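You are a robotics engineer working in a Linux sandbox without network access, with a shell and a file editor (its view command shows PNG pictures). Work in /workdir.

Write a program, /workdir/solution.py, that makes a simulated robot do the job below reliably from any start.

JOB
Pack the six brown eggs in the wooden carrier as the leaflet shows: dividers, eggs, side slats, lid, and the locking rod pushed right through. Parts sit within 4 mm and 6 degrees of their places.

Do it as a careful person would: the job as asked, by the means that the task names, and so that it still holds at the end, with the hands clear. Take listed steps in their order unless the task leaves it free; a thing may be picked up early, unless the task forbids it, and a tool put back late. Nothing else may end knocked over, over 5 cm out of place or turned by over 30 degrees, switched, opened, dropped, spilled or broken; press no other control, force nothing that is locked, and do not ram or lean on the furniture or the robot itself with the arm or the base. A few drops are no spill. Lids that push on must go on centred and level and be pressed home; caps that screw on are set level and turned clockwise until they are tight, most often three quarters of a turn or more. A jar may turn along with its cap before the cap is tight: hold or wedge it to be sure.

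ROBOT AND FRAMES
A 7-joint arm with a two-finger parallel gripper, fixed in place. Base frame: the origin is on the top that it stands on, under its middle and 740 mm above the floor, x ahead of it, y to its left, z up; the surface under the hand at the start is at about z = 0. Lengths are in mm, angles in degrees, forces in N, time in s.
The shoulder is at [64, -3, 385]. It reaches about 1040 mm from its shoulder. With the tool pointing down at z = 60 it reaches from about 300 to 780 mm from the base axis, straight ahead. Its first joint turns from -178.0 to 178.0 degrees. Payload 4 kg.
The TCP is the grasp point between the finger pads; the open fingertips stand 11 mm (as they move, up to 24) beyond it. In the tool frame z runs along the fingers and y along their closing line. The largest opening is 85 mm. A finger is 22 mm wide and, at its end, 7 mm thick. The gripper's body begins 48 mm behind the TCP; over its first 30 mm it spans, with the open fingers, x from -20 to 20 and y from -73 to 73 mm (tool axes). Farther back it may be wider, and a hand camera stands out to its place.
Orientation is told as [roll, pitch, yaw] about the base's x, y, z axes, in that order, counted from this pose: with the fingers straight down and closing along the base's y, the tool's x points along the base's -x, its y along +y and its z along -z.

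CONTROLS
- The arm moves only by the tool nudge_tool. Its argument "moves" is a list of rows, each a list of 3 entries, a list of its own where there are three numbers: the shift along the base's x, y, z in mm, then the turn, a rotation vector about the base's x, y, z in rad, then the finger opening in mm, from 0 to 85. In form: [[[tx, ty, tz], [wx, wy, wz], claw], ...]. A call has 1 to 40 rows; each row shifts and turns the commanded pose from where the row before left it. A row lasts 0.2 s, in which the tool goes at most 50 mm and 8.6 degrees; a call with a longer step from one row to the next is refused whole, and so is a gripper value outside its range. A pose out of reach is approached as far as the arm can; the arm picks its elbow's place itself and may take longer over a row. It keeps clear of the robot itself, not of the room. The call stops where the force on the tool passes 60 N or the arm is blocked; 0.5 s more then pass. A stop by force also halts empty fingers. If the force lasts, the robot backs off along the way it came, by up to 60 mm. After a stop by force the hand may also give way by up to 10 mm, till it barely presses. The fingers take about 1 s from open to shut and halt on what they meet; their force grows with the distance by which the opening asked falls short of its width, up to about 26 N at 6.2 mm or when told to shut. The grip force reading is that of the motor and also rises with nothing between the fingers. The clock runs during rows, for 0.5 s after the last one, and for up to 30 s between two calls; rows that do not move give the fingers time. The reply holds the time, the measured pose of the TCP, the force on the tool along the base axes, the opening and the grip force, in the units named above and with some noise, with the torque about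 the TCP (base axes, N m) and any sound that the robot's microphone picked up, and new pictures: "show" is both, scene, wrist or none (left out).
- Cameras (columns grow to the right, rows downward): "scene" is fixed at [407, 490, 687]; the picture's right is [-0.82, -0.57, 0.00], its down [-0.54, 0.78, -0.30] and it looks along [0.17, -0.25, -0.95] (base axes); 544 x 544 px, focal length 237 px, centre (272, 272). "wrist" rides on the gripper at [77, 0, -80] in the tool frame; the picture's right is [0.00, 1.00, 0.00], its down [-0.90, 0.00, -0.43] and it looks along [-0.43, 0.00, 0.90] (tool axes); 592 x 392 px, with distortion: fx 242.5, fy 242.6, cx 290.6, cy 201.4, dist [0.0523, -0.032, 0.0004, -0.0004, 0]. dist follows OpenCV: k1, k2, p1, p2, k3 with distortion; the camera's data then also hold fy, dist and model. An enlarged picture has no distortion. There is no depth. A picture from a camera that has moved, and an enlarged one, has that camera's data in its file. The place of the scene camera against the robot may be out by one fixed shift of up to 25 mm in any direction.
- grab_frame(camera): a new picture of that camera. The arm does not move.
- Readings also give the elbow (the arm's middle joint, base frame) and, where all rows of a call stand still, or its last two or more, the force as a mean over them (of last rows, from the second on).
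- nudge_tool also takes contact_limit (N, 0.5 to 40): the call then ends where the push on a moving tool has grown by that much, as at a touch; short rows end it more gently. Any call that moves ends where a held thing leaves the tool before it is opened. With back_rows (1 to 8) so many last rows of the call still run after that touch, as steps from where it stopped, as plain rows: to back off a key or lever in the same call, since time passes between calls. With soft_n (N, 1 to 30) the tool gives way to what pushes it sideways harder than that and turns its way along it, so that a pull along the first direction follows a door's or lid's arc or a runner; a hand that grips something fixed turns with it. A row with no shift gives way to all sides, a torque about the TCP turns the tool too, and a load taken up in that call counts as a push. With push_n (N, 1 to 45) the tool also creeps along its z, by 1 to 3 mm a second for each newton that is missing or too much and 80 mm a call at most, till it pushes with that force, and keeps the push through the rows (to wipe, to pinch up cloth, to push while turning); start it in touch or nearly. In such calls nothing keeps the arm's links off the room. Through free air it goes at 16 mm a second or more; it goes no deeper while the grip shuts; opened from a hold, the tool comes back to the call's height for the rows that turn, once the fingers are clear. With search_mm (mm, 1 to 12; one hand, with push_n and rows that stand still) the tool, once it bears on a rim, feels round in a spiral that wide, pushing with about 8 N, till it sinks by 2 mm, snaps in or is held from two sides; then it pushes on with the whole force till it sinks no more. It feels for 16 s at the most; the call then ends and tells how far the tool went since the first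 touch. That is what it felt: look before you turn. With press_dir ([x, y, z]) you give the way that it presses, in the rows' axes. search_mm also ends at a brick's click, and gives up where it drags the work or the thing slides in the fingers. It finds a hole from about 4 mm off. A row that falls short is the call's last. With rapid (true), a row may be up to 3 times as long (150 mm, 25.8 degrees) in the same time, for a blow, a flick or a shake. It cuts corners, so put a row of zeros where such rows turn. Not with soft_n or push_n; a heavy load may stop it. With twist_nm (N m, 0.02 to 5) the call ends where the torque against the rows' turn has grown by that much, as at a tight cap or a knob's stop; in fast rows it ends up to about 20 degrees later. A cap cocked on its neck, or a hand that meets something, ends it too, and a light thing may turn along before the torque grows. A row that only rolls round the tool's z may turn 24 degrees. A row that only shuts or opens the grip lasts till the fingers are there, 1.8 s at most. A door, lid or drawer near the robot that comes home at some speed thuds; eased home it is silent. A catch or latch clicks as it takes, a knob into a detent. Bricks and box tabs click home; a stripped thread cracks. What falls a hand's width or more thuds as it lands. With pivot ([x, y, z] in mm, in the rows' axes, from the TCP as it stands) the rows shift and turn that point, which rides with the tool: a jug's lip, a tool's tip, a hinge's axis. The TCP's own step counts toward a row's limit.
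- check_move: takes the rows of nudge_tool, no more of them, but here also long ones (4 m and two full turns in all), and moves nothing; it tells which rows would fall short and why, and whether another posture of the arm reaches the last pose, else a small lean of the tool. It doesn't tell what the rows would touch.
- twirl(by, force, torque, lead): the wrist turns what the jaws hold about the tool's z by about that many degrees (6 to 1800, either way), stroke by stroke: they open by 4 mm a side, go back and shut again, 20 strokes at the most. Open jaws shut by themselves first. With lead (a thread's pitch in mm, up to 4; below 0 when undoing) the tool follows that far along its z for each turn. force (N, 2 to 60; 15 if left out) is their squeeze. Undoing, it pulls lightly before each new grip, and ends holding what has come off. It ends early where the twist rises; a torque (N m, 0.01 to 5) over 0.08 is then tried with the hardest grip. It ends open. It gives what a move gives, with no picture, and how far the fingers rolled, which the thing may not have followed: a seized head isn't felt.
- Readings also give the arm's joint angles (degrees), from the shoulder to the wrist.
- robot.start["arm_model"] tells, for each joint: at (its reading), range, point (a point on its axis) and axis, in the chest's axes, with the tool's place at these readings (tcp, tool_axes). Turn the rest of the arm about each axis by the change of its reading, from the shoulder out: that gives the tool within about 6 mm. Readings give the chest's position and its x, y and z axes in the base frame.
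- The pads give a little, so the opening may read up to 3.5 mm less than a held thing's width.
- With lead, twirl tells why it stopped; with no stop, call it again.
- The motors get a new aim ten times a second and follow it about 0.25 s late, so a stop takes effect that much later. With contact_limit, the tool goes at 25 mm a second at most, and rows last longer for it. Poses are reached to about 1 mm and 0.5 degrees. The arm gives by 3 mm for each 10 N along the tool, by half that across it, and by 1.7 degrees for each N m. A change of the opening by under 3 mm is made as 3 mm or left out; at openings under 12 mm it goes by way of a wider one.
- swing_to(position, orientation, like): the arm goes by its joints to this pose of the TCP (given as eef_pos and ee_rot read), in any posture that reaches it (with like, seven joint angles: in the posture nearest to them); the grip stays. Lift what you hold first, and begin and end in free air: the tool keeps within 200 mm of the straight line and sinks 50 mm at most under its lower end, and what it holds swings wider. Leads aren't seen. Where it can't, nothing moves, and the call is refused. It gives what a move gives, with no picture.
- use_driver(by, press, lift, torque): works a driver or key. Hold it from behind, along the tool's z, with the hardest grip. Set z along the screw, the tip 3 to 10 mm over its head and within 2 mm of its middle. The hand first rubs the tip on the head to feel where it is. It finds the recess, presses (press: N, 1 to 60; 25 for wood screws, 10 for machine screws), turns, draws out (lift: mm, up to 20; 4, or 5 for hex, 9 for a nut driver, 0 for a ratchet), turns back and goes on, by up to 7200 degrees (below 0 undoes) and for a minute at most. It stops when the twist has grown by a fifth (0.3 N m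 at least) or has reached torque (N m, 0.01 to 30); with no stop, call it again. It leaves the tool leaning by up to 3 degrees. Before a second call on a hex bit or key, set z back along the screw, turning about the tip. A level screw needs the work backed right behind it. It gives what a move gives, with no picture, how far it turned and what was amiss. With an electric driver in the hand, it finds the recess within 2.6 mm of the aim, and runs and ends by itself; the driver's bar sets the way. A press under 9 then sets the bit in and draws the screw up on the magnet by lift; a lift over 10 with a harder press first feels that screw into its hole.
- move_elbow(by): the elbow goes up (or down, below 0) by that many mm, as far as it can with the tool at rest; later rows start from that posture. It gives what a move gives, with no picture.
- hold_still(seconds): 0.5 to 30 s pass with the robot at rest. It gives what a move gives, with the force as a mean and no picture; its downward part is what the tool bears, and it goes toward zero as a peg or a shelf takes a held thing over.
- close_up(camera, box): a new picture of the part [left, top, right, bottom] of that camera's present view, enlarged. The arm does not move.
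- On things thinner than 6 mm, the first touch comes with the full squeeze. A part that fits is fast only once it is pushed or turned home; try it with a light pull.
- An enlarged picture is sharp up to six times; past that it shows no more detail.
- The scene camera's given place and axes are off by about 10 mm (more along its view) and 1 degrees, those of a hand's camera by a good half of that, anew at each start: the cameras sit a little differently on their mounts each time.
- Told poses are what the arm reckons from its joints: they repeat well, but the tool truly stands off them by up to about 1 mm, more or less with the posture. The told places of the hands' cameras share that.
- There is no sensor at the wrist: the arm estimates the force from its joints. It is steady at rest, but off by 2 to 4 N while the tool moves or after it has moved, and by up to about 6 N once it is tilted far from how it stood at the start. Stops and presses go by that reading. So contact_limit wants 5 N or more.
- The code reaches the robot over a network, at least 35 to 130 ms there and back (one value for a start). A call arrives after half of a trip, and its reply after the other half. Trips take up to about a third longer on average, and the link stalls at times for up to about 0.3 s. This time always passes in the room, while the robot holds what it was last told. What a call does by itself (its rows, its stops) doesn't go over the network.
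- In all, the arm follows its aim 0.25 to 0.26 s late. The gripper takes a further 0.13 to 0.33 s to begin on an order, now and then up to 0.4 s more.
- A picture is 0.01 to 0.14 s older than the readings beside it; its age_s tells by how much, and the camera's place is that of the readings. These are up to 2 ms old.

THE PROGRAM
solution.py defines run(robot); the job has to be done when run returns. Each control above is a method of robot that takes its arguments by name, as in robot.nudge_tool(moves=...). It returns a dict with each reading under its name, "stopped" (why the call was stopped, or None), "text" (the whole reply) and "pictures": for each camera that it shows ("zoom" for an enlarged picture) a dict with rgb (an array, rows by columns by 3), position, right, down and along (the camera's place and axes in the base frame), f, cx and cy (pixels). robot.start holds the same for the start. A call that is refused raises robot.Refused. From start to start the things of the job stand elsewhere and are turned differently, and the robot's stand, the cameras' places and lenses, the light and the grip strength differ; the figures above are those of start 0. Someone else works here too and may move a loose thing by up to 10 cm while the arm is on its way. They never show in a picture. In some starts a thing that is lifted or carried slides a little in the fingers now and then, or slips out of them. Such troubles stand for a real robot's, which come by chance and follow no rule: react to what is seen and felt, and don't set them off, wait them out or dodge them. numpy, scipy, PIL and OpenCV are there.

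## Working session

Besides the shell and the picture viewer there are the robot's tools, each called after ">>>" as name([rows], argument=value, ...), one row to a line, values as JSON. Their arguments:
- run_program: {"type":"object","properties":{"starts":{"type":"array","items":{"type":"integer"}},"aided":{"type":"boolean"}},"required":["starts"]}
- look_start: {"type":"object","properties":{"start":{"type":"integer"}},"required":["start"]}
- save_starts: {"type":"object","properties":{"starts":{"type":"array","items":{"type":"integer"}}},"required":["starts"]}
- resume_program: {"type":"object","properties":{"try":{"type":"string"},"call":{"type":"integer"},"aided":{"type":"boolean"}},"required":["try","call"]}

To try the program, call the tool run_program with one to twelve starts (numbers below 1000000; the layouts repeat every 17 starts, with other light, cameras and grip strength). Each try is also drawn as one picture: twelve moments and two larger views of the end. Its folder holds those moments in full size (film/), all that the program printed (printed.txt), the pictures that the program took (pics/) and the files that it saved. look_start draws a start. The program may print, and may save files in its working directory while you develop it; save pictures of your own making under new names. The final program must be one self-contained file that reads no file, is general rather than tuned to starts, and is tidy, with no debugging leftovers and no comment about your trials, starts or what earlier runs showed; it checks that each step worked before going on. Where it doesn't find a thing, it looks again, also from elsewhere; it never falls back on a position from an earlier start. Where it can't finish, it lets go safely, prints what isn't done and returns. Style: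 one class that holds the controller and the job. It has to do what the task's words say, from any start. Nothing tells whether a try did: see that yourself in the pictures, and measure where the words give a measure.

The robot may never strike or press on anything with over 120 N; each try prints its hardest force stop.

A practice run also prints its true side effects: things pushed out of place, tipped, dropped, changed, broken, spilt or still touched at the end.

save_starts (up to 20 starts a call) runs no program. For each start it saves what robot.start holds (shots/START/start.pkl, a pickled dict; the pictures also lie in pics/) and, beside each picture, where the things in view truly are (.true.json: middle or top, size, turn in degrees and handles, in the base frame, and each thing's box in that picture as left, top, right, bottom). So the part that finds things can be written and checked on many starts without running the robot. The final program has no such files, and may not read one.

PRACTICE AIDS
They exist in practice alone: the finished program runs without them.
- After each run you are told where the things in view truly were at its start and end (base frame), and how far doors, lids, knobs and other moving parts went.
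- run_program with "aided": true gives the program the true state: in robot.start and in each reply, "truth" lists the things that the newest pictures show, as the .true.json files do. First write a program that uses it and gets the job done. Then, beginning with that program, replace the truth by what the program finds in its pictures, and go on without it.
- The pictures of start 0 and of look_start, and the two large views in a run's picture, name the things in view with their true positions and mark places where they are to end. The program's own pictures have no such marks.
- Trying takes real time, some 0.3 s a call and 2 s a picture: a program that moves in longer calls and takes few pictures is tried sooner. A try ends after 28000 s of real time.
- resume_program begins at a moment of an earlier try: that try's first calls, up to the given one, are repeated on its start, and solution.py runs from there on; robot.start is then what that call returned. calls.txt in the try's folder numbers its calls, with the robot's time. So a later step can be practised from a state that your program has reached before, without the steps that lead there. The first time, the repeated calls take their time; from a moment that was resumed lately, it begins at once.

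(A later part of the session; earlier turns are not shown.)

```bash
cd /workdir && cat src/1_head.py src/2_motion.py
```

```text
"""Packs six eggs in the wooden carrier: dividers, eggs, side slats, lid and locking rod.

Poses are 4 x 4 matrices in the base frame, in mm. Each part is known by its shape, and is
located by fitting the edges of that shape to pictures of the hand camera.
"""
from types import SimpleNamespace

import cv2
import numpy as np
from scipy.optimize import least_squares
from scipy.spatial.transform import Rotation

# Shapes as boxes (x0, x1, y0, y1, z0, z1), each mirrored in x and y; x runs along the part.
BOXES = {
    "carrier": [(-85, 85, -56.5, 56.5, 0, 12.1), (-85, 85, 56.5, 63.8, 0, 41),
                (85, 95, -70, 70, 0, 41), (85, 95, -56.95, 56.95, 41, 72.3),
                (90.8, 95, 56.95, 62.95, 41, 72.3), (85, 95, 62.95, 70, 41, 72.3),
                (85, 95, -20, 20, 72.3, 120), (85, 95, -11.7, 11.7, 120, 128),
                (80, 85, 2.5, 6.5, 12.1, 39)],
    "long": [(-84.5, 84.5, -2, 2, 2, 14), (-82.5, 82.5, -2, 2, 0, 2),
             (31.5, 84.5, -2, 2, 14, 26), (33, 82.5, -2, 2, 26, 28),
             (-26.5, 26.5, -2, 2, 14, 26), (-25, 25, -2, 2, 26, 28)],
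    "short": [(-55, 55, -2, 2, 14, 26), (-53, 53, -2, 2, 26, 28),
              (2.5, 55, -2, 2, 2, 14), (4, 53, -2, 2, 0, 2)],
    "slat": [(-90, 90, -2.4, 2.4, 0, 31)],
    "lid": [(-84.2, 84.2, -21.2, 21.2, 0, 6), (-100, 100, 21.2, 70, 0, 6),
            (-8, 8, -34.7, 34.7, 6, 30)],
    "rack": [(-50, 50, -100, 100, 0, 10), (34, 50, 3, 37, 10, 18),
             (34, 50, 43, 77, 10, 18), (34, 50, 83, 100, 10, 18)],
    "board": [(-110, 110, -70, 70, 0, 14)],
    "egg": [(-20.8, 20.8, -11, 11, -17, 13), (-11, 11, -20.8, 20.8, -17, 13),
            (-16, 16, -16, 16, -23, 20), (-9, 9, -9, 9, -28, 28)],
    "rod": [(-91, 115, -6, 6, -6, 6), (-115, -91, -12, 12, -12, 12)],
}
CELLS = [(x, y) for x in (-57.85, 0.0, 57.85) for y in (-28.85, 28.85)]
FLOOR_Z, CELL_WALL_Z, END_WALL_Z, POST_Z, BORE_Z = 12.1, 41.0, 72.3, 128.0, 110.55
CUP_RADIUS, BORE_RADIUS = 12.45, 6.7
NOTCH_X, GROOVE_Y = 29.0, 59.95
EGG_RADIUS, EGG_HALF, EGG_TAPER, EGG_WAIST, EGG_SEAT_Z = 20.8, 28.0, 0.11, -3.0, 34.7

HAND_DOWN = np.diag([1.0, -1.0, -1.0])
READING_ZERO = np.diag([-1.0, 1.0, -1.0])
TRAVEL_Z = 195.0
OPEN = 85.0


class EggPacker:
    """The robot's controller and the packing job. A step that fails raises RuntimeError."""

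    def __init__(self, robot):
        self.robot = robot
        self.read(robot.start)
        self.command = self.tool.copy()
        self.claw = OPEN
        self.views = robot.start["pictures"]
        self.mount = self.inv(self.tool) @ self.told_camera(self.views["wrist"])
        self.camera_fix = {"wrist": np.eye(4), "scene": np.eye(4)}
        self.bloom = 0.7
        self.shapes = {kind: self.make_shape(kind) for kind in BOXES}
        self.things = []
        self.carrier = None
        self.held = None
        self.measure_arm(robot.start)

    # ---------------------------------------------------------------- geometry

    @staticmethod
    def pose(position=(0, 0, 0), yaw=0.0, pitch=0.0, roll=0.0):
        out = np.eye(4)
        out[:3, :3] = Rotation.from_euler("ZYX", [yaw, pitch, roll], degrees=True).as_matrix()
        out[:3, 3] = position
        return out

    @staticmethod
    def twist(six):
        """The pose of a shift (mm) and a rotation vector (degrees)."""
        out = np.eye(4)
        out[:3, :3] = Rotation.from_rotvec(six[3:], degrees=True).as_matrix()
        out[:3, 3] = six[:3]
        return out

    @staticmethod
    def turn_of(pose):
        return Rotation.from_matrix(pose[:3, :3]).as_rotvec(degrees=True)

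    @staticmethod
    def yaw_of(pose):
        return float(np.degrees(np.arctan2(pose[1, 0], pose[0, 0])))

    @staticmethod
    def inv(pose):
        return np.linalg.inv(pose)

    @staticmethod
    def apply(pose, points):
        return np.asarray(points, float) @ pose[:3, :3].T + pose[:3, 3]

    @staticmethod
    def wrap(angle, period=360.0):
        return (angle + period / 2) % period - period / 2

    def raised(self, pose, by):
        return self.pose((0, 0, by)) @ pose

    def hand(self, position, heading, tilt=0.0, roll=0.0):
        """A tool pose: the camera's side faces heading, and the fingers swing that way by tilt."""
        out = self.pose(position, heading, -tilt, roll)
        out[:3, :3] = out[:3, :3] @ HAND_DOWN
        return out

    # ------------------------------------------------------------------ shapes

    @staticmethod
    def mirrored(rows, in_x=True):
        boxes = {(*sorted((sx * x0, sx * x1)), *sorted((sy * y0, sy * y1)), z0, z1)
                 for x0, x1, y0, y1, z0, z1 in rows
                 for sx in ((1, -1) if in_x else (1,)) for sy in (1, -1)}
        return np.array(sorted(boxes), float).reshape(-1, 3, 2)

    @staticmethod
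    def box_distance(boxes, points):
        """How far each point is from the nearest box; below 0 inside one."""
        gap = np.maximum(boxes[None, :, :, 0] - points[:, None], points[:, None] - boxes[None, :, :, 1])
        return (np.linalg.norm(np.maximum(gap, 0), axis=2) + np.minimum(gap.max(2), 0)).min(1)

    @staticmethod
    def behind(boxes, points, eye, margin):
        """Which points the boxes, grown by margin, hide from the eye."""
        ray = (eye - points + 1e-7)[:, None]
        first = (boxes[None, :, :, 0] - margin - points[:, None]) / ray
        second = (boxes[None, :, :, 1] + margin - points[:, None]) / ray
        enter, leave = np.minimum(first, second).max(2), np.maximum(first, second).min(2)
        return ((leave > np.maximum(enter, 0)) & (enter < 1)).any(1)

    @staticmethod
    def circle(centre, radius, axis, count=20):
        angle = (np.arange(count)[:, None] + 0.5) * 2 * np.pi / count
        u, v = np.eye(3)[(axis + 1) % 3], np.eye(3)[(axis + 2) % 3]
        return np.hstack([centre + radius * (np.cos(angle) * u + np.sin(angle) * v),
                          np.cos(angle) * v - np.sin(angle) * u])

    def box_edges(self, boxes, spacing):
        """Rows of point and direction along the outer edges of a union of boxes."""
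        rows = []
        for box in boxes:
            for axis in range(3):
                count = max(3, int((box[axis, 1] - box[axis, 0]) / spacing))
                for corner in ((0, 0), (0, 1), (1, 0), (1, 1)):
                    for along in (np.arange(count) + 0.7) / (count + 0.4):
                        share = np.roll([along, *corner], axis)
                        rows.append([*(box[:, 0] + share * (box[:, 1] - box[:, 0])), *np.eye(3)[axis]])
        rows = np.array(rows)
        u, v = np.roll(rows[:, 3:], 1, 1), np.roll(rows[:, 3:], 2, 1)
        filled = sum(self.box_distance(boxes, rows[:, :3] + 0.05 * (a * u + b * v)) < 0
                     for a in (1, -1) for b in (1, -1))
        return rows[filled == 1]

    def make_shape(self, kind):
        boxes = self.mirrored(BOXES[kind], in_x=kind != "rod")
        edges = [self.box_edges(boxes, 4.0)]
        if kind == "carrier":
            edges += [self.circle((x, y, FLOOR_Z), CUP_RADIUS, 2) for x, y in CELLS]
            edges += [self.circle((x, 0, BORE_Z), BORE_RADIUS, 0) for x in (-95, -85, 85, 95)]
        low, high = boxes[:, :, 0].min(0), boxes[:, :, 1].max(0)
        corners = np.array(np.meshgrid(*zip(low, high))).reshape(3, -1).T
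        return SimpleNamespace(boxes=boxes, edges=np.vstack(edges), high=high, corners=corners)

    @staticmethod
    def limb(height, radius, slope, eye):
        """The outline of a body turned about z, as seen from the eye."""
        cosine = (radius + slope * (eye[2] - height)) / max(np.hypot(*eye[:2]), 1e-6)
        rows = []
        for side in (1, -1):
            angle = np.arctan2(eye[1], eye[0]) + side * np.arccos(np.clip(cosine, -1, 1))
            points = np.column_stack([radius * np.cos(angle), radius * np.sin(angle), height])
            along = np.cross(np.column_stack([np.cos(angle), np.sin(angle), -slope]), eye - points)
            rows.append(np.hstack([points, along / np.linalg.norm(along, axis=1)[:, None]])[abs(cosine) < 1])
        return np.vstack(rows)

    def rod_outline(self, eye):
        x = np.arange(-109.5, 115, 3.0)
        radius = np.where(x < -91, 12.0, np.interp(x, [109, 115], [6, 4]))
        sides = self.limb(x, radius, np.where(x > 109, -1 / 3, 0), np.roll(eye, -1))
        rows = [sides[:, [2, 0, 1, 5, 3, 4]]]
        for place, size, facing in ((115, 4, 1), (-91, 12, 1), (-115, 9.3, -1)):
            rim = self.circle((place, 0, 0), size, 0, 28)
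            near_side = rim[:, 1:3] @ eye[1:] > size ** 2
            rows.append(rim[near_side | (facing * (eye[0] - place) > 0)])
        return np.vstack(rows)

    @staticmethod
    def egg_outline(eye, count=72):
        def surface(unit):
            bulge = EGG_RADIUS * (1 - EGG_TAPER * unit[..., 2:])
            return np.concatenate([bulge * unit[..., :2], EGG_HALF * unit[..., 2:]], axis=-1)

        ahead = eye / np.linalg.norm(eye)
        u, v = np.linalg.svd(ahead[None])[2][1:]
        around = np.linspace(0, 2 * np.pi, count, endpoint=False)[:, None, None]
        rise = np.linspace(-0.7, 0.9, 65)[None, :, None]
        outward = np.cos(around) * u + np.sin(around) * v
        stretch = np.array([EGG_RADIUS, EGG_RADIUS, EGG_HALF])
        unit = (np.cos(rise) * outward + np.sin(rise) * ahead) / stretch
        points = surface(unit / np.linalg.norm(unit, axis=2, keepdims=True))
        spread = (points * outward).sum(2) / ((eye - points) @ ahead)
        rim = points[np.arange(count), spread.argmax(1)]
        along = np.roll(rim, 1, 0) - np.roll(rim, -1, 0)
        return np.hstack([rim, along / np.linalg.norm(along, axis=1)[:, None]])

    def outline(self, kind, eye):
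        """The edges of a shape that an eye, given in the shape's own frame, can see."""
        if kind == "egg":
            return self.egg_outline(eye)
        if kind == "rod":
            return self.rod_outline(eye)
        shape = self.shapes[kind]
        return shape.edges[~self.behind(shape.boxes, shape.edges[:, :3], eye, -0.02)]

    @staticmethod
    def tip_length(opening):
        """How far the fingertips stand beyond the TCP."""
        return 11 + 0.93 * (np.sqrt(57.15 ** 2 - (opening / 2 - 4.9) ** 2) - 43.0)

    def hand_boxes(self, opening):
        half, tip = opening / 2, self.tip_length(opening)
        return self.mirrored([
            (-11, 11, half, half + 7.5, tip - 18, tip), (-11, 11, half, half + 14, tip - 34, tip - 18),
            (-14, 14, half, half + 34, tip - 46, tip - 34), (-20, 20, half, half + 40, -48, tip - 46),
            (-20, 20, -45, 45, -78, -48), (-14, 14, 45, min(65 + half / 3, 74), -78, -48),
            (-38, 38, -38, 38, -300, -78), (-58, -38, -15, 15, -122, -72),
            (65, 100, -13, 13, -109, -74), (38, 85, -46, 46, -170, -138)], in_x=False)

    def clearance(self, tool, opening, without=None):
        """The least distance between the hand at that pose and the table or a known thing."""
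        points = self.apply(tool, self.box_edges(self.hand_boxes(opening), 6.0)[:, :3])
        gaps = [self.box_distance(self.shapes[thing.kind].boxes, self.apply(self.inv(thing.pose), points)).min()
                for thing in self.things if thing is not without]
        return min([points[:, 2].min(), *gaps])

    # ------------------------------------------------------------------ motion

    def measure_arm(self, start):
        model = start["arm_model"]
        joints = np.array(model["point"]) + start["chest position"]
        self.shoulder = np.array([*joints[0, :2], joints[1, 2]])
        self.hand_length = np.linalg.norm(np.array(model["tcp"]) - model["point"][5])
        upper, fore = np.linalg.norm(joints[3] - joints[1]), np.linalg.norm(joints[5] - joints[3])
        folded = np.sqrt(upper ** 2 + fore ** 2 + 2 * upper * fore * np.cos(np.radians(model["range"][3][1])))
        self.wrist_range = (folded + 10, upper + fore - 14)

    def read(self, reply):
        self.tool = self.pose(reply["eef_pos"], *reply["ee_rot"][::-1])
        self.tool[:3, :3] = self.tool[:3, :3] @ READING_ZERO
        self.force = np.array(reply["ft_force"], float)
        self.torque = np.array(reply["torque"], float)
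        self.width = float(reply["width"])
        self.joints = np.array(reply["joint angles"], float)
        self.stopped = reply["stopped"]

    def wrist_of(self, tool):
        return tool[:3, 3] - self.hand_length * tool[:3, 2] - self.shoulder

    def arm_coordinates(self, tool):
        """The wrist's bearing and radius, the TCP's height, and the hand's heading, tilt and roll."""
        wrist = self.wrist_of(tool)
        bearing = np.degrees(np.arctan2(wrist[1], wrist[0]))
        heading, pitch, roll = Rotation.from_matrix(tool[:3, :3] @ HAND_DOWN).as_euler("ZYX", degrees=True)
        return np.array([bearing, np.hypot(*wrist[:2]), tool[2, 3],
                         bearing + self.wrap(heading - bearing), -pitch, roll])

    def from_arm_coordinates(self, coordinates):
        bearing, radius, height, *angles = coordinates
        tool = self.hand((0, 0, height), *angles)
        outward = np.array([np.cos(np.radians(bearing)), np.sin(np.radians(bearing))])
        tool[:2, 3] = self.shoulder[:2] + radius * outward + self.hand_length * tool[:2, 2]
        return tool

    def reachable(self, tool):
        bearing, _, _, heading, _, _ = self.arm_coordinates(tool)
        wrist = self.wrist_of(tool)
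        span = np.linalg.norm(wrist)
        bent_back = span > 600 and tool[:3, 2] @ wrist / span < -0.45
        return self.wrist_range[0] < span < self.wrist_range[1] and abs(heading - bearing) < 150 and not bent_back

    def send(self, poses, **options):
        """Commands the poses, a row each. Tells whether the arm went all the way."""
        for first in range(0, len(poses), 40):
            rows = []
            for pose in poses[first:first + 40]:
                turn = np.radians(self.turn_of(pose @ self.inv(self.command)))
                rows.append([(pose[:3, 3] - self.command[:3, 3]).round(4).tolist(),
                             turn.round(7).tolist(), float(self.claw)])
                self.command = pose
            self.read(self.robot.nudge_tool(moves=rows, **options))
            if self.stopped or np.linalg.norm(self.tool[:3, 3] - self.command[:3, 3]) > 6:
                self.command = self.tool.copy()
                return False
        return True

    def line(self, start, end, step):
        shift, turn = end[:3, 3] - start[:3, 3], self.turn_of(self.inv(start) @ end)
        count = int(max(np.linalg.norm(shift) / step, np.linalg.norm(turn) / 6)) + 1
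        return [self.pose(shift * share) @ start @ self.twist([0, 0, 0, *(turn * share)])
                for share in np.arange(1, count + 1) / count]

    def arc(self, start, end):
        """A way round the robot's base that starts and ends gently."""
        first, last = self.arm_coordinates(start), self.arm_coordinates(end)
        length = np.linalg.norm(end[:3, 3] - start[:3, 3])
        count = int(max(length / 26, np.abs(last - first)[3:].sum() / 5, abs(last[0] - first[0]) / 2.5)) + 1
        shares = (1 - np.cos(np.pi * np.arange(1, count + 1) / count)) / 2
        return [self.from_arm_coordinates(first + share * (last - first)) for share in shares]

    def move(self, target, step=20.0, **options):
        return self.send(self.line(self.command, target, step) + [target], **options)

    def swing(self, target):
        """Goes to a pose in free air by the joints, ending with the elbow up and the wrist untwisted."""
        bearing, _, _, heading, _, _ = self.arm_coordinates(target)
        angles = Rotation.from_matrix(target[:3, :3] @ READING_ZERO).as_euler("xyz", degrees=True)
        self.read(self.robot.swing_to(position=target[:3, 3].tolist(), orientation=angles.tolist(),
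                                      like=[float(bearing), 20, 0, 95, 0, 50, float(heading - bearing)]))
        self.command = self.tool.copy() if self.stopped else target

    def travel(self, target, height=TRAVEL_Z):
        """Goes up to at least that height, across, and down to the target."""
        start = self.raised(self.command, max(0.0, height - self.command[2, 3]))
        end = self.raised(target, max(0.0, height - target[2, 3]))
        way = self.line(self.command, start, 25) + self.arc(start, end) + self.line(end, target, 20)
        if not self.send(way + [target]):
            raise RuntimeError(f"the arm did not get to {target[:3, 3].round()} ({self.stopped})")

    def grip(self, opening):
        self.claw = opening
        self.send([self.command] * 3)

    def settle(self, target, points, tolerance, tries=14):
        """Approaches the target anew until points that ride with the tool are where they should be.

        The tolerance is in mm along the hand's heading, across it, and upward.
        """
        axes = self.pose(yaw=self.yaw_of(target))[:3, :3]
        wanted = self.apply(target, points)
        aim = target
        self.move(aim, 10)
        for attempt in range(tries):
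            error = (self.apply(self.tool, points) - wanted) @ axes / tolerance
            if np.abs(error).max() < 1 + 0.04 * attempt:
                break
            turn = self.turn_of(self.inv(self.tool) @ target)
            askew = np.abs(error - error.mean(0)).max() > 0.6
            shift = -axes @ (error.mean(0) * tolerance)
            aim = self.pose(0.35 * shift) @ aim @ self.twist([0, 0, 0, *(0.35 * turn * askew)])
            side = (-1) ** attempt * (1.2 + 0.13 * (attempt % 5))
            away = self.pose((side, side, 1.3)) @ aim @ self.twist([0, 0, 0, 0, 0, 0.7 * side * askew])
            self.send([away, aim, aim])
        return (self.apply(self.tool, points) - wanted) @ axes
```

```bash
cd /workdir && cat src/3_vision.py
```

```text
    # ---------------------------------------------------------------- pictures

    @staticmethod
    def told_camera(picture):
        out = np.eye(4)
        axes = np.column_stack([picture["right"], picture["down"], picture["along"]])
        out[:3, :3] = Rotation.from_matrix(axes).as_matrix()
        out[:3, 3] = picture["position"]
        return out

    def camera_of(self, shot):
        return shot.told @ self.camera_fix[shot.camera]

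    def project(self, shot, points):
        """Pixels and depths of points of the base frame."""
        local = self.apply(self.inv(self.camera_of(shot)), points)
        depth = np.maximum(local[..., 2:], 1.0)
        return shot.f * local[..., :2] / depth + shot.centre, depth[..., 0]

    def shoot(self, points=None, camera="wrist"):
        """A picture, enlarged as far as it still shows these points."""
        view = self.views[camera]
        size = np.array(view["rgb"].shape[1::-1], float)
        middle, half = size / 2, size / 2
        if points is not None:
            told = self.tool @ self.mount if camera == "wrist" else self.told_camera(view)
            local = self.apply(self.inv(told @ self.camera_fix[camera]), points)
            pixels = view["f"] * local[:, :2] / np.maximum(local[:, 2:], 10) + (view["cx"], view["cy"])
            low, high = np.clip(pixels.min(0) - 12, 0, size), np.clip(pixels.max(0) + 12, 0, size)
            half = size / 2 * np.clip(((high - low) / size).max(), 1 / 6, 1)
            middle = np.clip((low + high) / 2, half, size - half)
        box = [int(round(value)) for value in (*(middle - half), *(middle + half))]
        picture = self.robot.close_up(camera=camera, box=box)["pictures"]["zoom"]
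        if self.held:
            self.held.pose = self.tool @ self.held.in_hand
        return SimpleNamespace(camera=camera, rgb=np.asarray(picture["rgb"]), f=picture["f"], smooth={},
                               centre=np.array([picture["cx"], picture["cy"]]) - 0.5,
                               told=self.told_camera(picture), tool=self.tool, opening=self.width)

    def unhidden(self, shot, points, without=None):
        """Which points lie in the picture with neither the hand nor another known thing before them."""
        pixels, depth = self.project(shot, points)
        seen = (depth > 15) & (pixels > 3).all(1) & (pixels < np.array(shot.rgb.shape[1::-1]) - 4).all(1)
        hand = self.hand_boxes(shot.opening)
        solids = [(shot.tool, hand[hand[:, 0, 1] < 60] if shot.camera == "wrist" else hand, 1.5)]
        solids += [(thing.pose, self.shapes[thing.kind].boxes, -0.3) for thing in self.things if thing is not without]
        eye = self.camera_of(shot)[:3, 3]
        for pose, boxes, margin in solids:
            back = self.inv(pose)
            seen[seen] = ~self.behind(boxes, self.apply(back, points[seen]), self.apply(back, eye), margin)
        return seen

    def visible_edges(self, thing, pose, shot):
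        edges = self.outline(thing.kind, (self.inv(pose) @ self.camera_of(shot))[:3, 3])
        return edges[self.unhidden(shot, self.apply(pose, edges[:, :3]), thing)]

    def scan_edges(self, edges, pose, shot, span):
        """Measures the contrast across each edge, for span mm to both sides of where it should be."""
        points = edges[:, :3]
        pixels, depth = self.project(shot, self.apply(pose, points))
        along = self.project(shot, self.apply(pose, points + 0.1 * edges[:, 3:]))[0] - pixels
        length = np.linalg.norm(along, axis=1) + 1e-9
        along /= length[:, None]
        normal = along[:, ::-1] * (1, -1)
        scale = shot.f / depth
        step = np.maximum(span * scale, 3.0) / 12
        blur = max(0.7, round(float(np.median(step)) * 1.4) / 2)
        if blur not in shot.smooth:
            shot.smooth[blur] = cv2.GaussianBlur(shot.rgb.astype(np.float32), (0, 0), blur)
        across = (step[:, None] * np.arange(-13, 14))[:, :, None] * normal[:, None]
        colours = 0
        for aside in (-1.3 * blur, 0, 1.3 * blur):
            grid = ((pixels + aside * along)[:, None] + across).astype(np.float32)
            colours += cv2.remap(shot.smooth[blur], grid, None, cv2.INTER_CUBIC, borderMode=cv2.BORDER_REPLICATE) / 3
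        contrast = np.linalg.norm(colours[:, 2:] - colours[:, :-2], axis=2) * (np.hypot(blur, 1) / step)[:, None]
        contrast *= (length > 0.03 * scale)[:, None] * 160 / (colours[:, 1:-1].max(2) + 40)
        slopes = [((self.project(shot, self.apply(pose @ self.twist(0.01 * unit), points))[0] - pixels)
                   * normal).sum(1) / 0.01 for unit in np.eye(6)]
        return SimpleNamespace(points=points, pixels=pixels, normal=normal, scale=scale, step=step,
                               contrast=contrast, light=colours.sum(2), slopes=np.column_stack(slopes))

    @staticmethod
    def nearest_edges(scan):
        """For each scan line its likeliest edge: offset in pixels, weight, and how far the light falls there.

        Blur makes the bright side of an edge look larger, in proportion to that fall.
        """
        contrast = scan.contrast
        inner = contrast[:, 1:-1]
        peaks = (inner >= contrast[:, 2:]) & (inner > contrast[:, :-2])
        score = peaks * inner * np.exp(-0.5 * (np.arange(-11, 12) / 7) ** 2)
        best, row = score.argmax(1) + 1, np.arange(len(contrast))
        before, peak, after = contrast[row, best - 1], contrast[row, best], contrast[row, best + 1]
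        between = 0.5 * (before - after) / np.minimum(before - 2 * peak + after, -1e-6)
        aside = np.ceil(2 / scan.step).astype(int)
        near, far = (scan.light[row, np.clip(best + 1 + side * aside, 0, 26)] for side in (-1, 1))
        offset = (best - 12 + np.clip(between, -0.5, 0.5)) * scan.step
        return offset, np.clip(peak / 45, 0, 1) * peaks.any(1), (near - far) / (near + far + 5)

    @staticmethod
    def joined(scans):
        return SimpleNamespace(**{key: np.concatenate([vars(scan)[key] for scan in scans]) for key in vars(scans[0])})

    @staticmethod
    def best_trial(scan, spread, span):
        """Of many small changes of pose, the one that lays the edges on the most contrast."""
        sway = np.abs(scan.slopes / scan.scale[:, None])
        limit = np.minimum(spread, 0.8 * span / (np.percentile(sway, 97, axis=0) + 1e-6))
        trials = np.random.default_rng(0).uniform(-1, 1, (2500, 6)) * limit
        trials[0] = 0
        rows = np.arange(0, len(scan.step), len(scan.step) // 700 + 1)
        columns = np.rint(trials @ (scan.slopes / scan.step[:, None])[rows].T).astype(int)
        worth = scan.contrast / (scan.contrast + 40)
        return trials[worth[rows, np.clip(columns + 12, 0, 24)].sum(1).argmax()]

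    def fit(self, thing, shots, spread, span):
        """Fits a thing's edges to the pictures, starting from its present pose.

        spread tells how far it may be off along and about its own axes, and span how far (mm) an
        edge may be from its place. Gives the pose and the share of the edges that were found.
        """
        pose, spread = thing.pose, np.array(spread, float)
        stages = [(span * 0.55 ** k, True) for k in range(8) if span * 0.55 ** k > 1.6]
        support = 0.0
        for stage, (reach, coarse) in enumerate(stages + [(1.6, False), (1.0, False), (0.7, False)]):
            if stage <= len(stages):
                edges = [(self.visible_edges(thing, pose, shot), shot) for shot in shots]
            scans = [self.scan_edges(rows, pose, shot, reach) for rows, shot in edges if len(rows) > 5]
            if not scans:
                return thing.pose, 0.0
            scan = self.joined(scans)
            if coarse:
                pose = pose @ self.twist(self.best_trial(scan, spread * 0.6 ** stage, reach))
                continue
            offset, weight, fall = self.nearest_edges(scan)
            offset -= self.bloom * fall
            noise = np.hypot(0.35, 0.2 * reach * scan.scale)
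            gone = self.inv(thing.pose) @ pose
            gone, change = np.array([*gone[:3, 3], *self.turn_of(gone)]), np.zeros(6)
            for slack in (3, 2, 1.5, 1, 1):
                miss = (offset - scan.slopes @ change) / noise
                trust = (0.15 * weight ** 2 / noise ** 2 / (1 + (miss / slack) ** 2))[:, None] * scan.slopes
                change = np.linalg.solve(trust.T @ scan.slopes + np.diag(spread ** -2),
                                         trust.T @ offset - gone / spread ** 2)
            pose = pose @ self.twist(change)
            support = float(np.mean((np.abs(miss) < 2.2) & (weight > 0.25)))
        return pose, support

    def calibrate(self, shots):
        """Finds how the hand camera truly sits, from views of the carrier from several sides."""
        matches = []
        for shot in shots:
            rough = SimpleNamespace(kind="carrier", pose=self.carrier.pose)
            self.things, known = [rough], self.things
            rough.pose = self.fit(rough, [shot], (14, 14, 14, 0.5, 0.5, 3), 18)[0]
            pose, support = self.fit(rough, [shot], (4, 4, 4, 1.5, 1.5, 1.5), 4)
            if support > 0.45:
                scan = self.scan_edges(self.visible_edges(rough, pose, shot), pose, shot, 1.0)
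                matches.append((shot, scan, *self.nearest_edges(scan)))
            self.things = known
        if len(matches) < 3:
            raise RuntimeError("the carrier was not seen well enough to calibrate the hand camera")

        def misses(values):
            self.camera_fix["wrist"] = self.twist(values[:6])
            out = [values / (8, 8, 8, 1, 1, 1, 20, 20, 0.3, 0.03, 0.03, 5, 1)]
            for shot, scan, offset, weight, fall in matches:
                pixels = self.project(shot, self.apply(self.carrier.pose @ self.twist(values[6:12]), scan.points))[0]
                miss = ((pixels - scan.pixels) * scan.normal).sum(1) - offset + values[12] * fall
                out.append(weight * miss / np.hypot(0.3, 0.15 * scan.scale))
            return np.concatenate(out)

        values = least_squares(misses, least_squares(misses, np.zeros(13)).x, loss="soft_l1").x
        self.camera_fix["wrist"] = self.twist(values[:6])
        self.carrier.pose = self.carrier.pose @ self.twist(values[6:12])
        self.bloom = values[12]

    def viewpoint(self, point, heading, distance, tilt=25.0):
        """A pose within reach from which the hand camera looks at the point, as near as may be to that asked."""
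        options = sorted(((turn, lean, roll) for turn in (0, -30, 30, -60, 60, 180) for lean in range(-40, 41, 8)
                          for roll in range(-32, 33, 8)), key=lambda o: abs(o[0]) / 2 + abs(o[1]) + 1.3 * abs(o[2]))
        for turn, lean, roll in options:
            tool = self.hand((0, 0, 0), heading + turn, tilt + lean, roll)
            tool[:3, 3] = point - self.apply(tool @ self.mount, (0, -0.08 * distance, distance))
            if self.reachable(tool) and self.reachable(self.raised(tool, max(0.0, TRAVEL_Z - tool[2, 3]))):
                return tool
        raise RuntimeError(f"no view of {np.round(point)} is within reach")

    def corners_of(self, thing):
        return self.apply(thing.pose, self.shapes[thing.kind].corners)

    def look_at(self, thing, heading, distance, tilt=25.0):
        self.travel(self.viewpoint(self.corners_of(thing).mean(0), heading, distance, tilt))
        return self.shoot(self.corners_of(thing))
```

```bash
cd /workdir && cat src/5_job.py tail.py mk.sh lg.sh show.py off.py ed.py
```

```text
    # --------------------------------------------------------------- the job

    def refine(self, thing, shots, spread=(4, 4, 1, 0.2, 0.2, 2), span=6.0, least=0.4):
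        pose, support = self.fit(thing, shots, spread, span)
        if support >= least:
            thing.pose = pose
        return support >= least

    def study_carrier(self):
        self.carrier = self.find("carrier")
        yaw = self.yaw_of(self.carrier.pose)
        sides = [(-45, 330, 5), (-135, 260, -5), (-90, 190, 25), (45, 260, 0), (0, 210, 15)]
        self.calibrate([self.look_at(self.carrier, yaw + turn, distance, tilt) for turn, distance, tilt in sides])

    def take(self, thing, tool, opening, thickness):
        self.claw = opening
        self.travel(self.raised(tool, 35), self.command[2, 3])
        self.settle(self.raised(tool, 22), [(0, 0, 20)], (1, 0.5, 1))
        self.move(tool, 8, contact_limit=10)
        self.grip(max(0, thickness - 8))
        if not thickness - 4.5 < self.width < thickness + 2:
            raise RuntimeError(f"missed the {thing.kind}: width {self.width}")
        thing.in_hand = self.inv(self.tool) @ thing.pose
        self.held = thing

    def let_go(self, opening):
        self.held.pose = self.tool @ self.held.in_hand
        self.held = None
        self.grip(opening)

    def see_held(self, spread, span, zoom):
        thing = self.held
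        shots = [self.shoot(self.corners_of(self.carrier)), self.shoot(self.apply(thing.pose, zoom))]
        if not self.refine(self.carrier, shots, (span, span, 1, 0.2, 0.2, span / 3), span):
            raise RuntimeError("carrier lost")
        if not self.refine(thing, shots, spread, span):
            raise RuntimeError("held lost")
        thing.in_hand = self.inv(self.tool) @ thing.pose

    def place_plate(self, kind, seat, tilt, offset):
        plate = self.find(kind)
        half, _, height = self.shapes[kind].high
        self.refine(plate, [self.look_at(plate, self.yaw_of(plate.pose), 230, 10)])
        for turn, lean in sorted(((a, b) for a in (0, 180) for b in range(-24, 25, 4)), key=lambda o: abs(o[1]) + o[0] / 18):
            grasp = self.hand((offset, 0, height - 15), 0, tilt + lean) @ self.pose((0, 0, -self.tip_length(4)))
            if kind == "slat":
                grasp[0, 3] += half - (grasp @ self.mount @ self.camera_fix["wrist"])[0, 3]
            if self.reachable(plate.pose @ self.pose(yaw=turn) @ grasp):
                plate.pose = plate.pose @ self.pose(yaw=turn)
                break
        self.claw = 24
        self.travel(self.raised(plate.pose @ grasp, 60), 120)
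        if not self.refine(plate, [self.shoot(self.corners_of(plate))], span=3):
            raise RuntimeError("plate lost")
        self.take(plate, plate.pose @ grasp, 24, 4)
        zoom = [(25, 0, height), (half + 8, 0, height), (half + 8, 0, -10)]
        plate.in_hand = self.twist([0, 0, 0, *np.degrees(np.cross(plate.in_hand[:3, 1], (0, -1, 0)))]) @ plate.in_hand
        self.move(self.raised(self.command, 40), 8)
        firm = (1, 1, 0.05, 0.02, 0.02, 0.5)
        self.refine(plate, [self.shoot(self.apply(self.tool @ plate.in_hand, zoom))], firm, 3)
        plate.in_hand = self.inv(self.tool) @ plate.pose
        mouth = 31.3 if kind == "slat" else 28

        def over(by):
            return self.raised(self.carrier.pose @ seat @ self.inv(plate.in_hand), by)

        self.travel(over(mouth + 55))
        self.see_held(firm, 4, zoom)
        self.move(over(mouth + 5))
        self.see_held(firm, 2, zoom)
        ends = self.apply(plate.in_hand, [(-half, 0, 0), (half, 0, 0)])
        self.settle(over(mouth + 2), ends, (0.3, 0.25, 1))
        aim = self.command
        for depth in (0, 8, mouth + 1.5):
            if not self.move(self.raised(aim, -depth), 4, contact_limit=7):
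                raise RuntimeError("blocked")
            self.fit(plate, [self.shoot(self.apply(self.tool @ plate.in_hand, zoom))], (1, 1, 0.05, 0.02, 5, 0.5), 2)
        self.let_go(14)
        self.move(self.raised(self.command, 40), 10)
        shots = [self.look_at(self.carrier, self.yaw_of(self.tool), 250)]
        self.refine(self.carrier, shots)
        self.refine(plate, shots, (2, 2, 3, 1, 1, 1), 3)
        self.report(plate, seat)

    def place_egg(self, egg, cell, depth):
        yaw = self.yaw_of(self.carrier.pose)
        bearing = np.degrees(np.arctan2(*(egg.pose[:3, 3] - self.shoulder)[1::-1]))

        def grasp(centre, heading, tilt):
            return self.hand(centre + (0, 0, EGG_WAIST), heading, tilt) @ self.pose((tilt / 6, 0, depth - self.tip_length(41)))

        tilt = next(t for t in range(0, 45, 2) if self.reachable(self.raised(grasp(egg.pose[:3, 3], bearing, t), 140)))
        self.claw = 58
        self.travel(self.raised(grasp(egg.pose[:3, 3], bearing, tilt), 70))
        self.refine(egg, [self.shoot(self.corners_of(egg))], (4, 4, 0.5, 0.2, 0.2, 0.01), 5)
        self.take(egg, grasp(egg.pose[:3, 3], bearing, tilt), 58, 43)
        self.move(self.raised(self.command, 20), 5)
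        self.refine(egg, [self.shoot(self.apply(self.tool @ egg.in_hand, self.shapes["egg"].corners))], (2, 2, 2, 1, 1, 0.01), 3)
        egg.in_hand = self.inv(self.tool) @ egg.pose
        seat = self.pose((*cell, EGG_SEAT_Z))

        def over(by):
            tool = self.hand((0, 0, 0), yaw, tilt)
            tool[:3, 3] = (self.carrier.pose @ seat)[:3, 3] - (tool @ egg.in_hand)[:3, 3]
            lowest = self.apply(tool, (-11, 0, self.tip_length(41)))[2]
            return self.raised(tool, by + max(0, self.carrier.pose[2, 3] + CELL_WALL_Z + 0.5 - lowest))

        self.travel(over(45))
        self.see_held((1, 1, 1, 2, 2, 0.01), 4, self.shapes["egg"].corners)
        self.settle(over(8), [egg.in_hand[:3, 3]], (0.4, 0.4, 1))
        self.move(over(0), 4, contact_limit=7)
        print("drop", (self.tool @ egg.in_hand)[2, 3] - EGG_SEAT_Z)
        self.let_go(45)
        self.move(self.raised(self.command, 40), 10)
        egg.pose = self.carrier.pose @ seat
        self.refine(egg, [self.shoot(self.corners_of(egg))], (2, 2, 2, 5, 5, 0.01), 3)
        self.report(egg, seat)

    def place_lid(self):
        lid = self.find("lid")
        self.refine(lid, [self.look_at(lid, self.yaw_of(lid.pose) - 90, 260)])
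        grasp = self.hand((0, 0, 12 + self.tip_length(16)), -90)
        self.take(lid, lid.pose @ grasp, 40, 16)
        seat = self.pose((0, 0, END_WALL_Z))

        def over(by):
            return self.raised(self.carrier.pose @ seat @ self.inv(lid.in_hand), by)

        self.move(self.raised(self.command, 20), 6)
        self.travel(over(64))
        self.see_held((2, 2, 1, 0.5, 0.5, 1), 4, self.shapes["lid"].corners)
        self.settle(over(58), self.apply(lid.in_hand, [(-85, 0, 0), (85, 0, 0)]), (0.6, 0.3, 1))
        aim = self.command
        for depth in (6, 15, 56, 57.5):
            if not self.move(self.raised(aim, -depth), 4, contact_limit=7):
                break
        self.let_go(34)
        self.move(self.raised(self.command, 40), 10)
        shots = [self.look_at(self.carrier, self.yaw_of(self.tool), 280, 0)]
        self.refine(self.carrier, shots)
        self.refine(lid, shots, (2, 2, 3, 1, 1, 1), 3)
        self.report(lid, seat)

    def place_rod(self):
        rod = self.find("rod")
        self.refine(rod, [self.look_at(rod, self.yaw_of(rod.pose) - 60, 280, -5)], (5, 5, 1, 0.01, 0.2, 2))
        rod.pose = self.pose(rod.pose[:3, 3], self.yaw_of(rod.pose))

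        def grasp(along, roll):
            return self.hand((along, 0, 0), 0, 0, roll) @ self.pose((0, 0, 9 - self.tip_length(12)))

        roll = next(r for r in sorted(range(-40, 41, 2), key=abs) if self.reachable(rod.pose @ grasp(-50, r)))
        self.claw = 28
        self.travel(self.raised(rod.pose @ grasp(-50, roll), 50))
        self.refine(rod, [self.shoot(self.apply(rod.pose, [(-30, 0, 0), (115, 0, 0)]))], (1, 2, 1, 0.01, 0.2, 1), 3)
        self.take(rod, rod.pose @ grasp(-50, roll), 28, 12)
        self.move(self.raised(self.command, 30), 6)

        def at(tip, turn):
            return self.carrier.pose @ self.pose((tip - 115, 0, BORE_Z), roll=turn) @ self.inv(rod.in_hand)

        turn = next(r - roll for r in range(0, 50, 2) if self.reachable(at(-110, r - roll)))
        self.travel(at(-110, turn))
        self.see_held((2, 1, 1, 0.01, 0.5, 0.5), 4, [(-30, 0, 0), (150, 0, 0)])
        self.settle(at(-100, turn), self.apply(rod.in_hand, [(115, 0, 0), (-40, 0, 0)]), (2, 0.5, 0.5))
        for tip in (-90, -80, -40, 0, 50):
            if not self.move(at(tip, turn), 5, contact_limit=8):
                raise RuntimeError("rod blocked")
            if tip == -80:
                self.see_held((2, 1, 1, 0.01, 0.5, 0.5), 3, [(-30, 0, 0), (150, 0, 0)])
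        self.see_held((2, 1, 1, 0.01, 0.5, 0.5), 4, [(-30, 0, 0), (150, 0, 0)])
        self.let_go(40)
        self.move(self.command @ self.pose((-53, 0, -30)))
        self.refine(rod, [self.shoot()], (2, 1, 1, 0.01, 2, 2), 4)
        rod.pose = self.pose(rod.pose[:3, 3], self.yaw_of(rod.pose), -np.degrees(np.arcsin(rod.pose[2, 0])))
        self.report(rod, self.pose((-65, 0, BORE_Z)))
        self.take(rod, rod.pose @ grasp(-104, 0), 40, 24)
        self.see_held((2, 1, 1, 0.01, 0.5, 0.5), 3, [(-80, 0, 0), (50, 0, 0)])
        self.settle(at(75, 0), self.apply(rod.in_hand, [(115, 0, 0), (-60, 0, 0)]), (2, 0.7, 0.7))
        for tip in (84, 88, 92, 100, 110.5):
            if not self.move(at(tip, 0), 4, contact_limit=8):
                break
        self.let_go(40)
        self.move(self.raised(self.command, 40), 10)
        shots = [self.look_at(self.carrier, self.yaw_of(self.tool) - 90, 280, 15)]
        self.refine(self.carrier, shots)
        self.refine(rod, shots, (4, 2, 2, 0.01, 1, 1), 4)
        self.report(rod, self.pose((-4, 0, BORE_Z)))

    def run(self):
        self.move(self.raised(self.command, max(0, 370 - self.command[2, 3])))
        self.swing(self.hand((480, 50, 380), 0, 15))
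        self.study_carrier()
        self.place_plate("long", self.pose((0, 0, FLOOR_Z)), 12, 3)
        for x in (-NOTCH_X, NOTCH_X):
            self.place_plate("short", self.pose((x, 0, FLOOR_Z), -90), 22, -15)
        eggs = [self.find("egg") for _ in CELLS]
        board = SimpleNamespace(kind="board", pose=self.pose(np.mean([e.pose[:3, 3] for e in eggs], 0), 45))
        shots = [self.look_at(board, 20, 300, t) for t in (50, 25)]
        for egg in eggs:
            self.refine(egg, shots, (5, 5, 2, 0.2, 0.2, 0.01))
        eggs.sort(key=lambda e: np.hypot(*(e.pose[:2, 3] - self.shoulder[:2])))
        for egg, cell, depth in zip(eggs, CELLS, (-9.5, -9.5, -9.5, -9.5, -9.5, -9.5)):
            self.place_egg(egg, cell, depth)
        for y in (GROOVE_Y, -GROOVE_Y):
            self.place_plate("slat", self.pose((0, y, CELL_WALL_Z)), 0, 0)
        self.place_lid()
        self.place_rod()


def run(robot):
    EggPacker(robot).run()


import pickle as _pk, traceback as _tb
np.set_printoptions(suppress=True, precision=2, linewidth=200)
_N = {"carrier": "egg carrier", "long": "long divider", "short": "short divider", "slat": "side slat", "egg": "brown egg", "lid": "carrier lid", "rod": "locking rod"}
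def _six(T): return np.array([*T[:3, 3], *Rotation.from_matrix(T[:3, :3]).as_euler("ZYX", degrees=True)])
class _Spy:
    def __init__(s, robot):
        s.r = robot; s.start = robot.start; s.Refused = robot.Refused; s.n = 0; s.truth = robot.start.get("truth") or []; s.seen = set(); s.note(s.truth, False)
    def note(s, truth, show=True):
        for t in truth or []:
            key = (t["name"], *t["centre"], t["tilt"])
            if not any(o[0] == key[0] and np.abs(np.subtract(o[1:], key[1:])).max() < 2 for o in s.seen):
                s.seen.add(key)
                if show: print("   TRUTH", t["name"], [int(c) for c in t["centre"]], t["yaw"], t["tilt"])
    def __getattr__(s, name):
        def call(**k):
            r = getattr(s.r, name)(**k); s.n += 1
            if "eef_pos" in r:
                extra = {a: b for a, b in r.items() if a not in ("stopped", "text", "time_s", "eef_pos", "ee_rot", "ft_force", "torque", "width", "grasp_force", "joint angles", "elbow", "chest position", "chest axes", "pictures", "truth", "mean force") and "joints allow" not in a}
                print(f" #{s.n} {name[:5]} t{r['time_s']} p{r['eef_pos']} r{r['ee_rot']} F{r['ft_force']} M{r['torque']} w{r['width']} g{r['grasp_force']} q{[int(a) for a in r['joint angles']]}", r["stopped"] or "", extra or "")
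            if r.get("truth") and r.get("pictures"): s.truth = r["truth"]; s.note(s.truth)
            return r
        return call
class Dev(EggPacker):
    shots = []
    def shoot(s, *a, **k):
        sh = super().shoot(*a, **k); sh.id = len(s.shots)
        s.shots.append(dict(vars(sh), smooth={}, rgb=None, fits=[], call=s.robot.n, fix=dict(s.camera_fix), things=[(t.kind, t.pose.copy()) for t in s.things])); return sh
    def fit(s, thing, shots, spread, span):
        T, sup = super().fit(thing, shots, spread, span)
        if not getattr(s, "quiet", False):
            print(f"  fit {thing.kind} {[h.id for h in shots]} sup {sup:.2f} d{_six(s.inv(thing.pose) @ T)} -> {_six(T)}", ("hand " + str(_six(np.diag([1, -1, -1, 1]) @ s.inv(s.tool) @ T))) if thing is s.held else "")
            for h in shots: s.shots[h.id]["fits"].append((thing.kind, T, s.visible_edges(thing, T, h)))
        return T, sup
    def settle(s, *a, **k):
        n = s.robot.n; e = super().settle(*a, **k); print("  settle", s.robot.n - n, e.round(2).tolist()); return e
    def calibrate(s, shots):
        s.quiet = True; super().calibrate(shots); s.quiet = False; print("CAL", _six(s.camera_fix["wrist"]), _six(s.carrier.pose))
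    def report(s, thing, seat): print("RESULT", thing.kind, _six(s.inv(s.carrier.pose @ seat) @ thing.pose))
    if not hasattr(EggPacker, "find"):
        def find(s, kind):
            print("FIND", kind)
            s.robot.grab_frame(camera="scene")
            for src in (s.robot.truth, s.robot.start["truth"]):
                for t in src:
                    if t["name"] != _N[kind]: continue
                    c = np.array(t["centre"])
                    if s.carrier and np.hypot(*(c[:2] - s.carrier.pose[:2, 3])) < 85: continue
                    if any(o.kind == kind and np.hypot(*(o.first - c)[:2]) < 15 for o in s.things): continue
                    z = c[2] if kind in ("egg", "rod") else t["foot_top_z"][0]
                    th = SimpleNamespace(kind=kind, first=c, pose=s.pose((c[0], c[1], z), t["yaw"] + 90 * (kind == "rod"))); s.things.append(th); return th
def run(robot):
    d = Dev(_Spy(robot))
    try: d.run()
    except Exception:
        print("ERROR", _tb.format_exc().replace("\n", " | ")[-330:]); d.robot.grab_frame(camera="scene"); d.shoot()
    _pk.dump(d.shots, open("shots.pkl", "wb")); print(" \n" * 1500)
#!/bin/bash
cat src/[0-9]*.py "$@" > solution.py && python3 -m py_compile solution.py
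#!/bin/bash
grep -v '^ *$' runs/$1*/printed.txt | sed 's/ q\[[^]]*\]//; s/{.*joints allow.*//; s/  */ /g; s/, /,/g; s/nudge //' | cut -c1-200
import sys,glob,pickle,cv2,numpy as np
# usage: show.py runprefix cols scale ids...   (id with trailing n = no overlay)
d=glob.glob(f'runs/{sys.argv[1]}*')[0];S=pickle.load(open(d+'/shots.pkl','rb'));F=sorted(glob.glob(d+'/pics/*_zoom.png'),key=lambda f:int(f.split('/')[-1].split('_')[0]))[-len(S):]
cols=int(sys.argv[2]);sc=float(sys.argv[3]);ims=[]
for a in sys.argv[4:]:
    i=int(a.rstrip('n'));s=S[i];im=cv2.resize(cv2.imread(F[i]),None,fx=sc,fy=sc,interpolation=cv2.INTER_CUBIC if sc>1 else cv2.INTER_AREA)
    for k,T,E in ([] if a.endswith('n') else s['fits']):
        M=np.linalg.inv(s['told']@s['fix'][s['camera']])@T;v=E[:,:3]@M[:3,:3].T+M[:3,3]
        for u in (s['f']*v[:,:2]/v[:,2:]+s['centre']+.5)*sc-.5: cv2.circle(im,tuple((u*16).astype(int)),12,(255,80,0) if k=='carrier' else (255,0,255),-1,cv2.LINE_AA,4)
    cv2.putText(im,a,(4,16),0,.5,(255,255,0),1);ims.append(im)
h=max(i.shape[0] for i in ims);w=max(i.shape[1] for i in ims)
M=np.zeros(((len(ims)+cols-1)//cols*h,cols*w,3),np.uint8)
for k,i in enumerate(ims): M[k//cols*h:k//cols*h+i.shape[0],k%cols*w:k%cols*w+i.shape[1]]=i
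cv2.imwrite('tmp/m.jpg',M,[cv2.IMWRITE_JPEG_QUALITY,92])
import pickle,time,numpy as np,glob,sys
from types import SimpleNamespace as NS
exec(''.join(open(f).read() for f in sorted(glob.glob('src/[0-9]*.py'))))
np.set_printoptions(suppress=True,precision=2,linewidth=200)
six=lambda T:np.array([*T[:3,3],*Rotation.from_matrix(T[:3,:3]).as_euler('ZYX',degrees=True)])
def load(run):
    d=glob.glob(f'runs/{run}*')[0];S=pickle.load(open(d+'/shots.pkl','rb'));F=sorted(glob.glob(d+'/pics/*_zoom.png'),key=lambda f:int(f.split('/')[-1].split('_')[0]))[-len(S):]
    S=[NS(**s) for s in S]
    for s,f in zip(S,F): s.rgb=cv2.imread(f)[:,:,::-1].copy();s.smooth={}
    e=EggPacker(NS(start=pickle.load(open('shots/3/start.pkl','rb'))));e.camera_fix=dict(S[-1].fix)
    return e,S
def setup(e,s):
    e.things=[NS(kind=k,pose=p) for k,p in s.things];e.carrier=next((t for t in e.things if t.kind=='carrier'),None)
def sub(f,*pairs):
    s=open(f).read()
    for a,b in zip(pairs[::2],pairs[1::2]):
        assert s.count(a)==1,(s.count(a),a)
        s=s.replace(a,b)
    open(f,'w').write(s)
```

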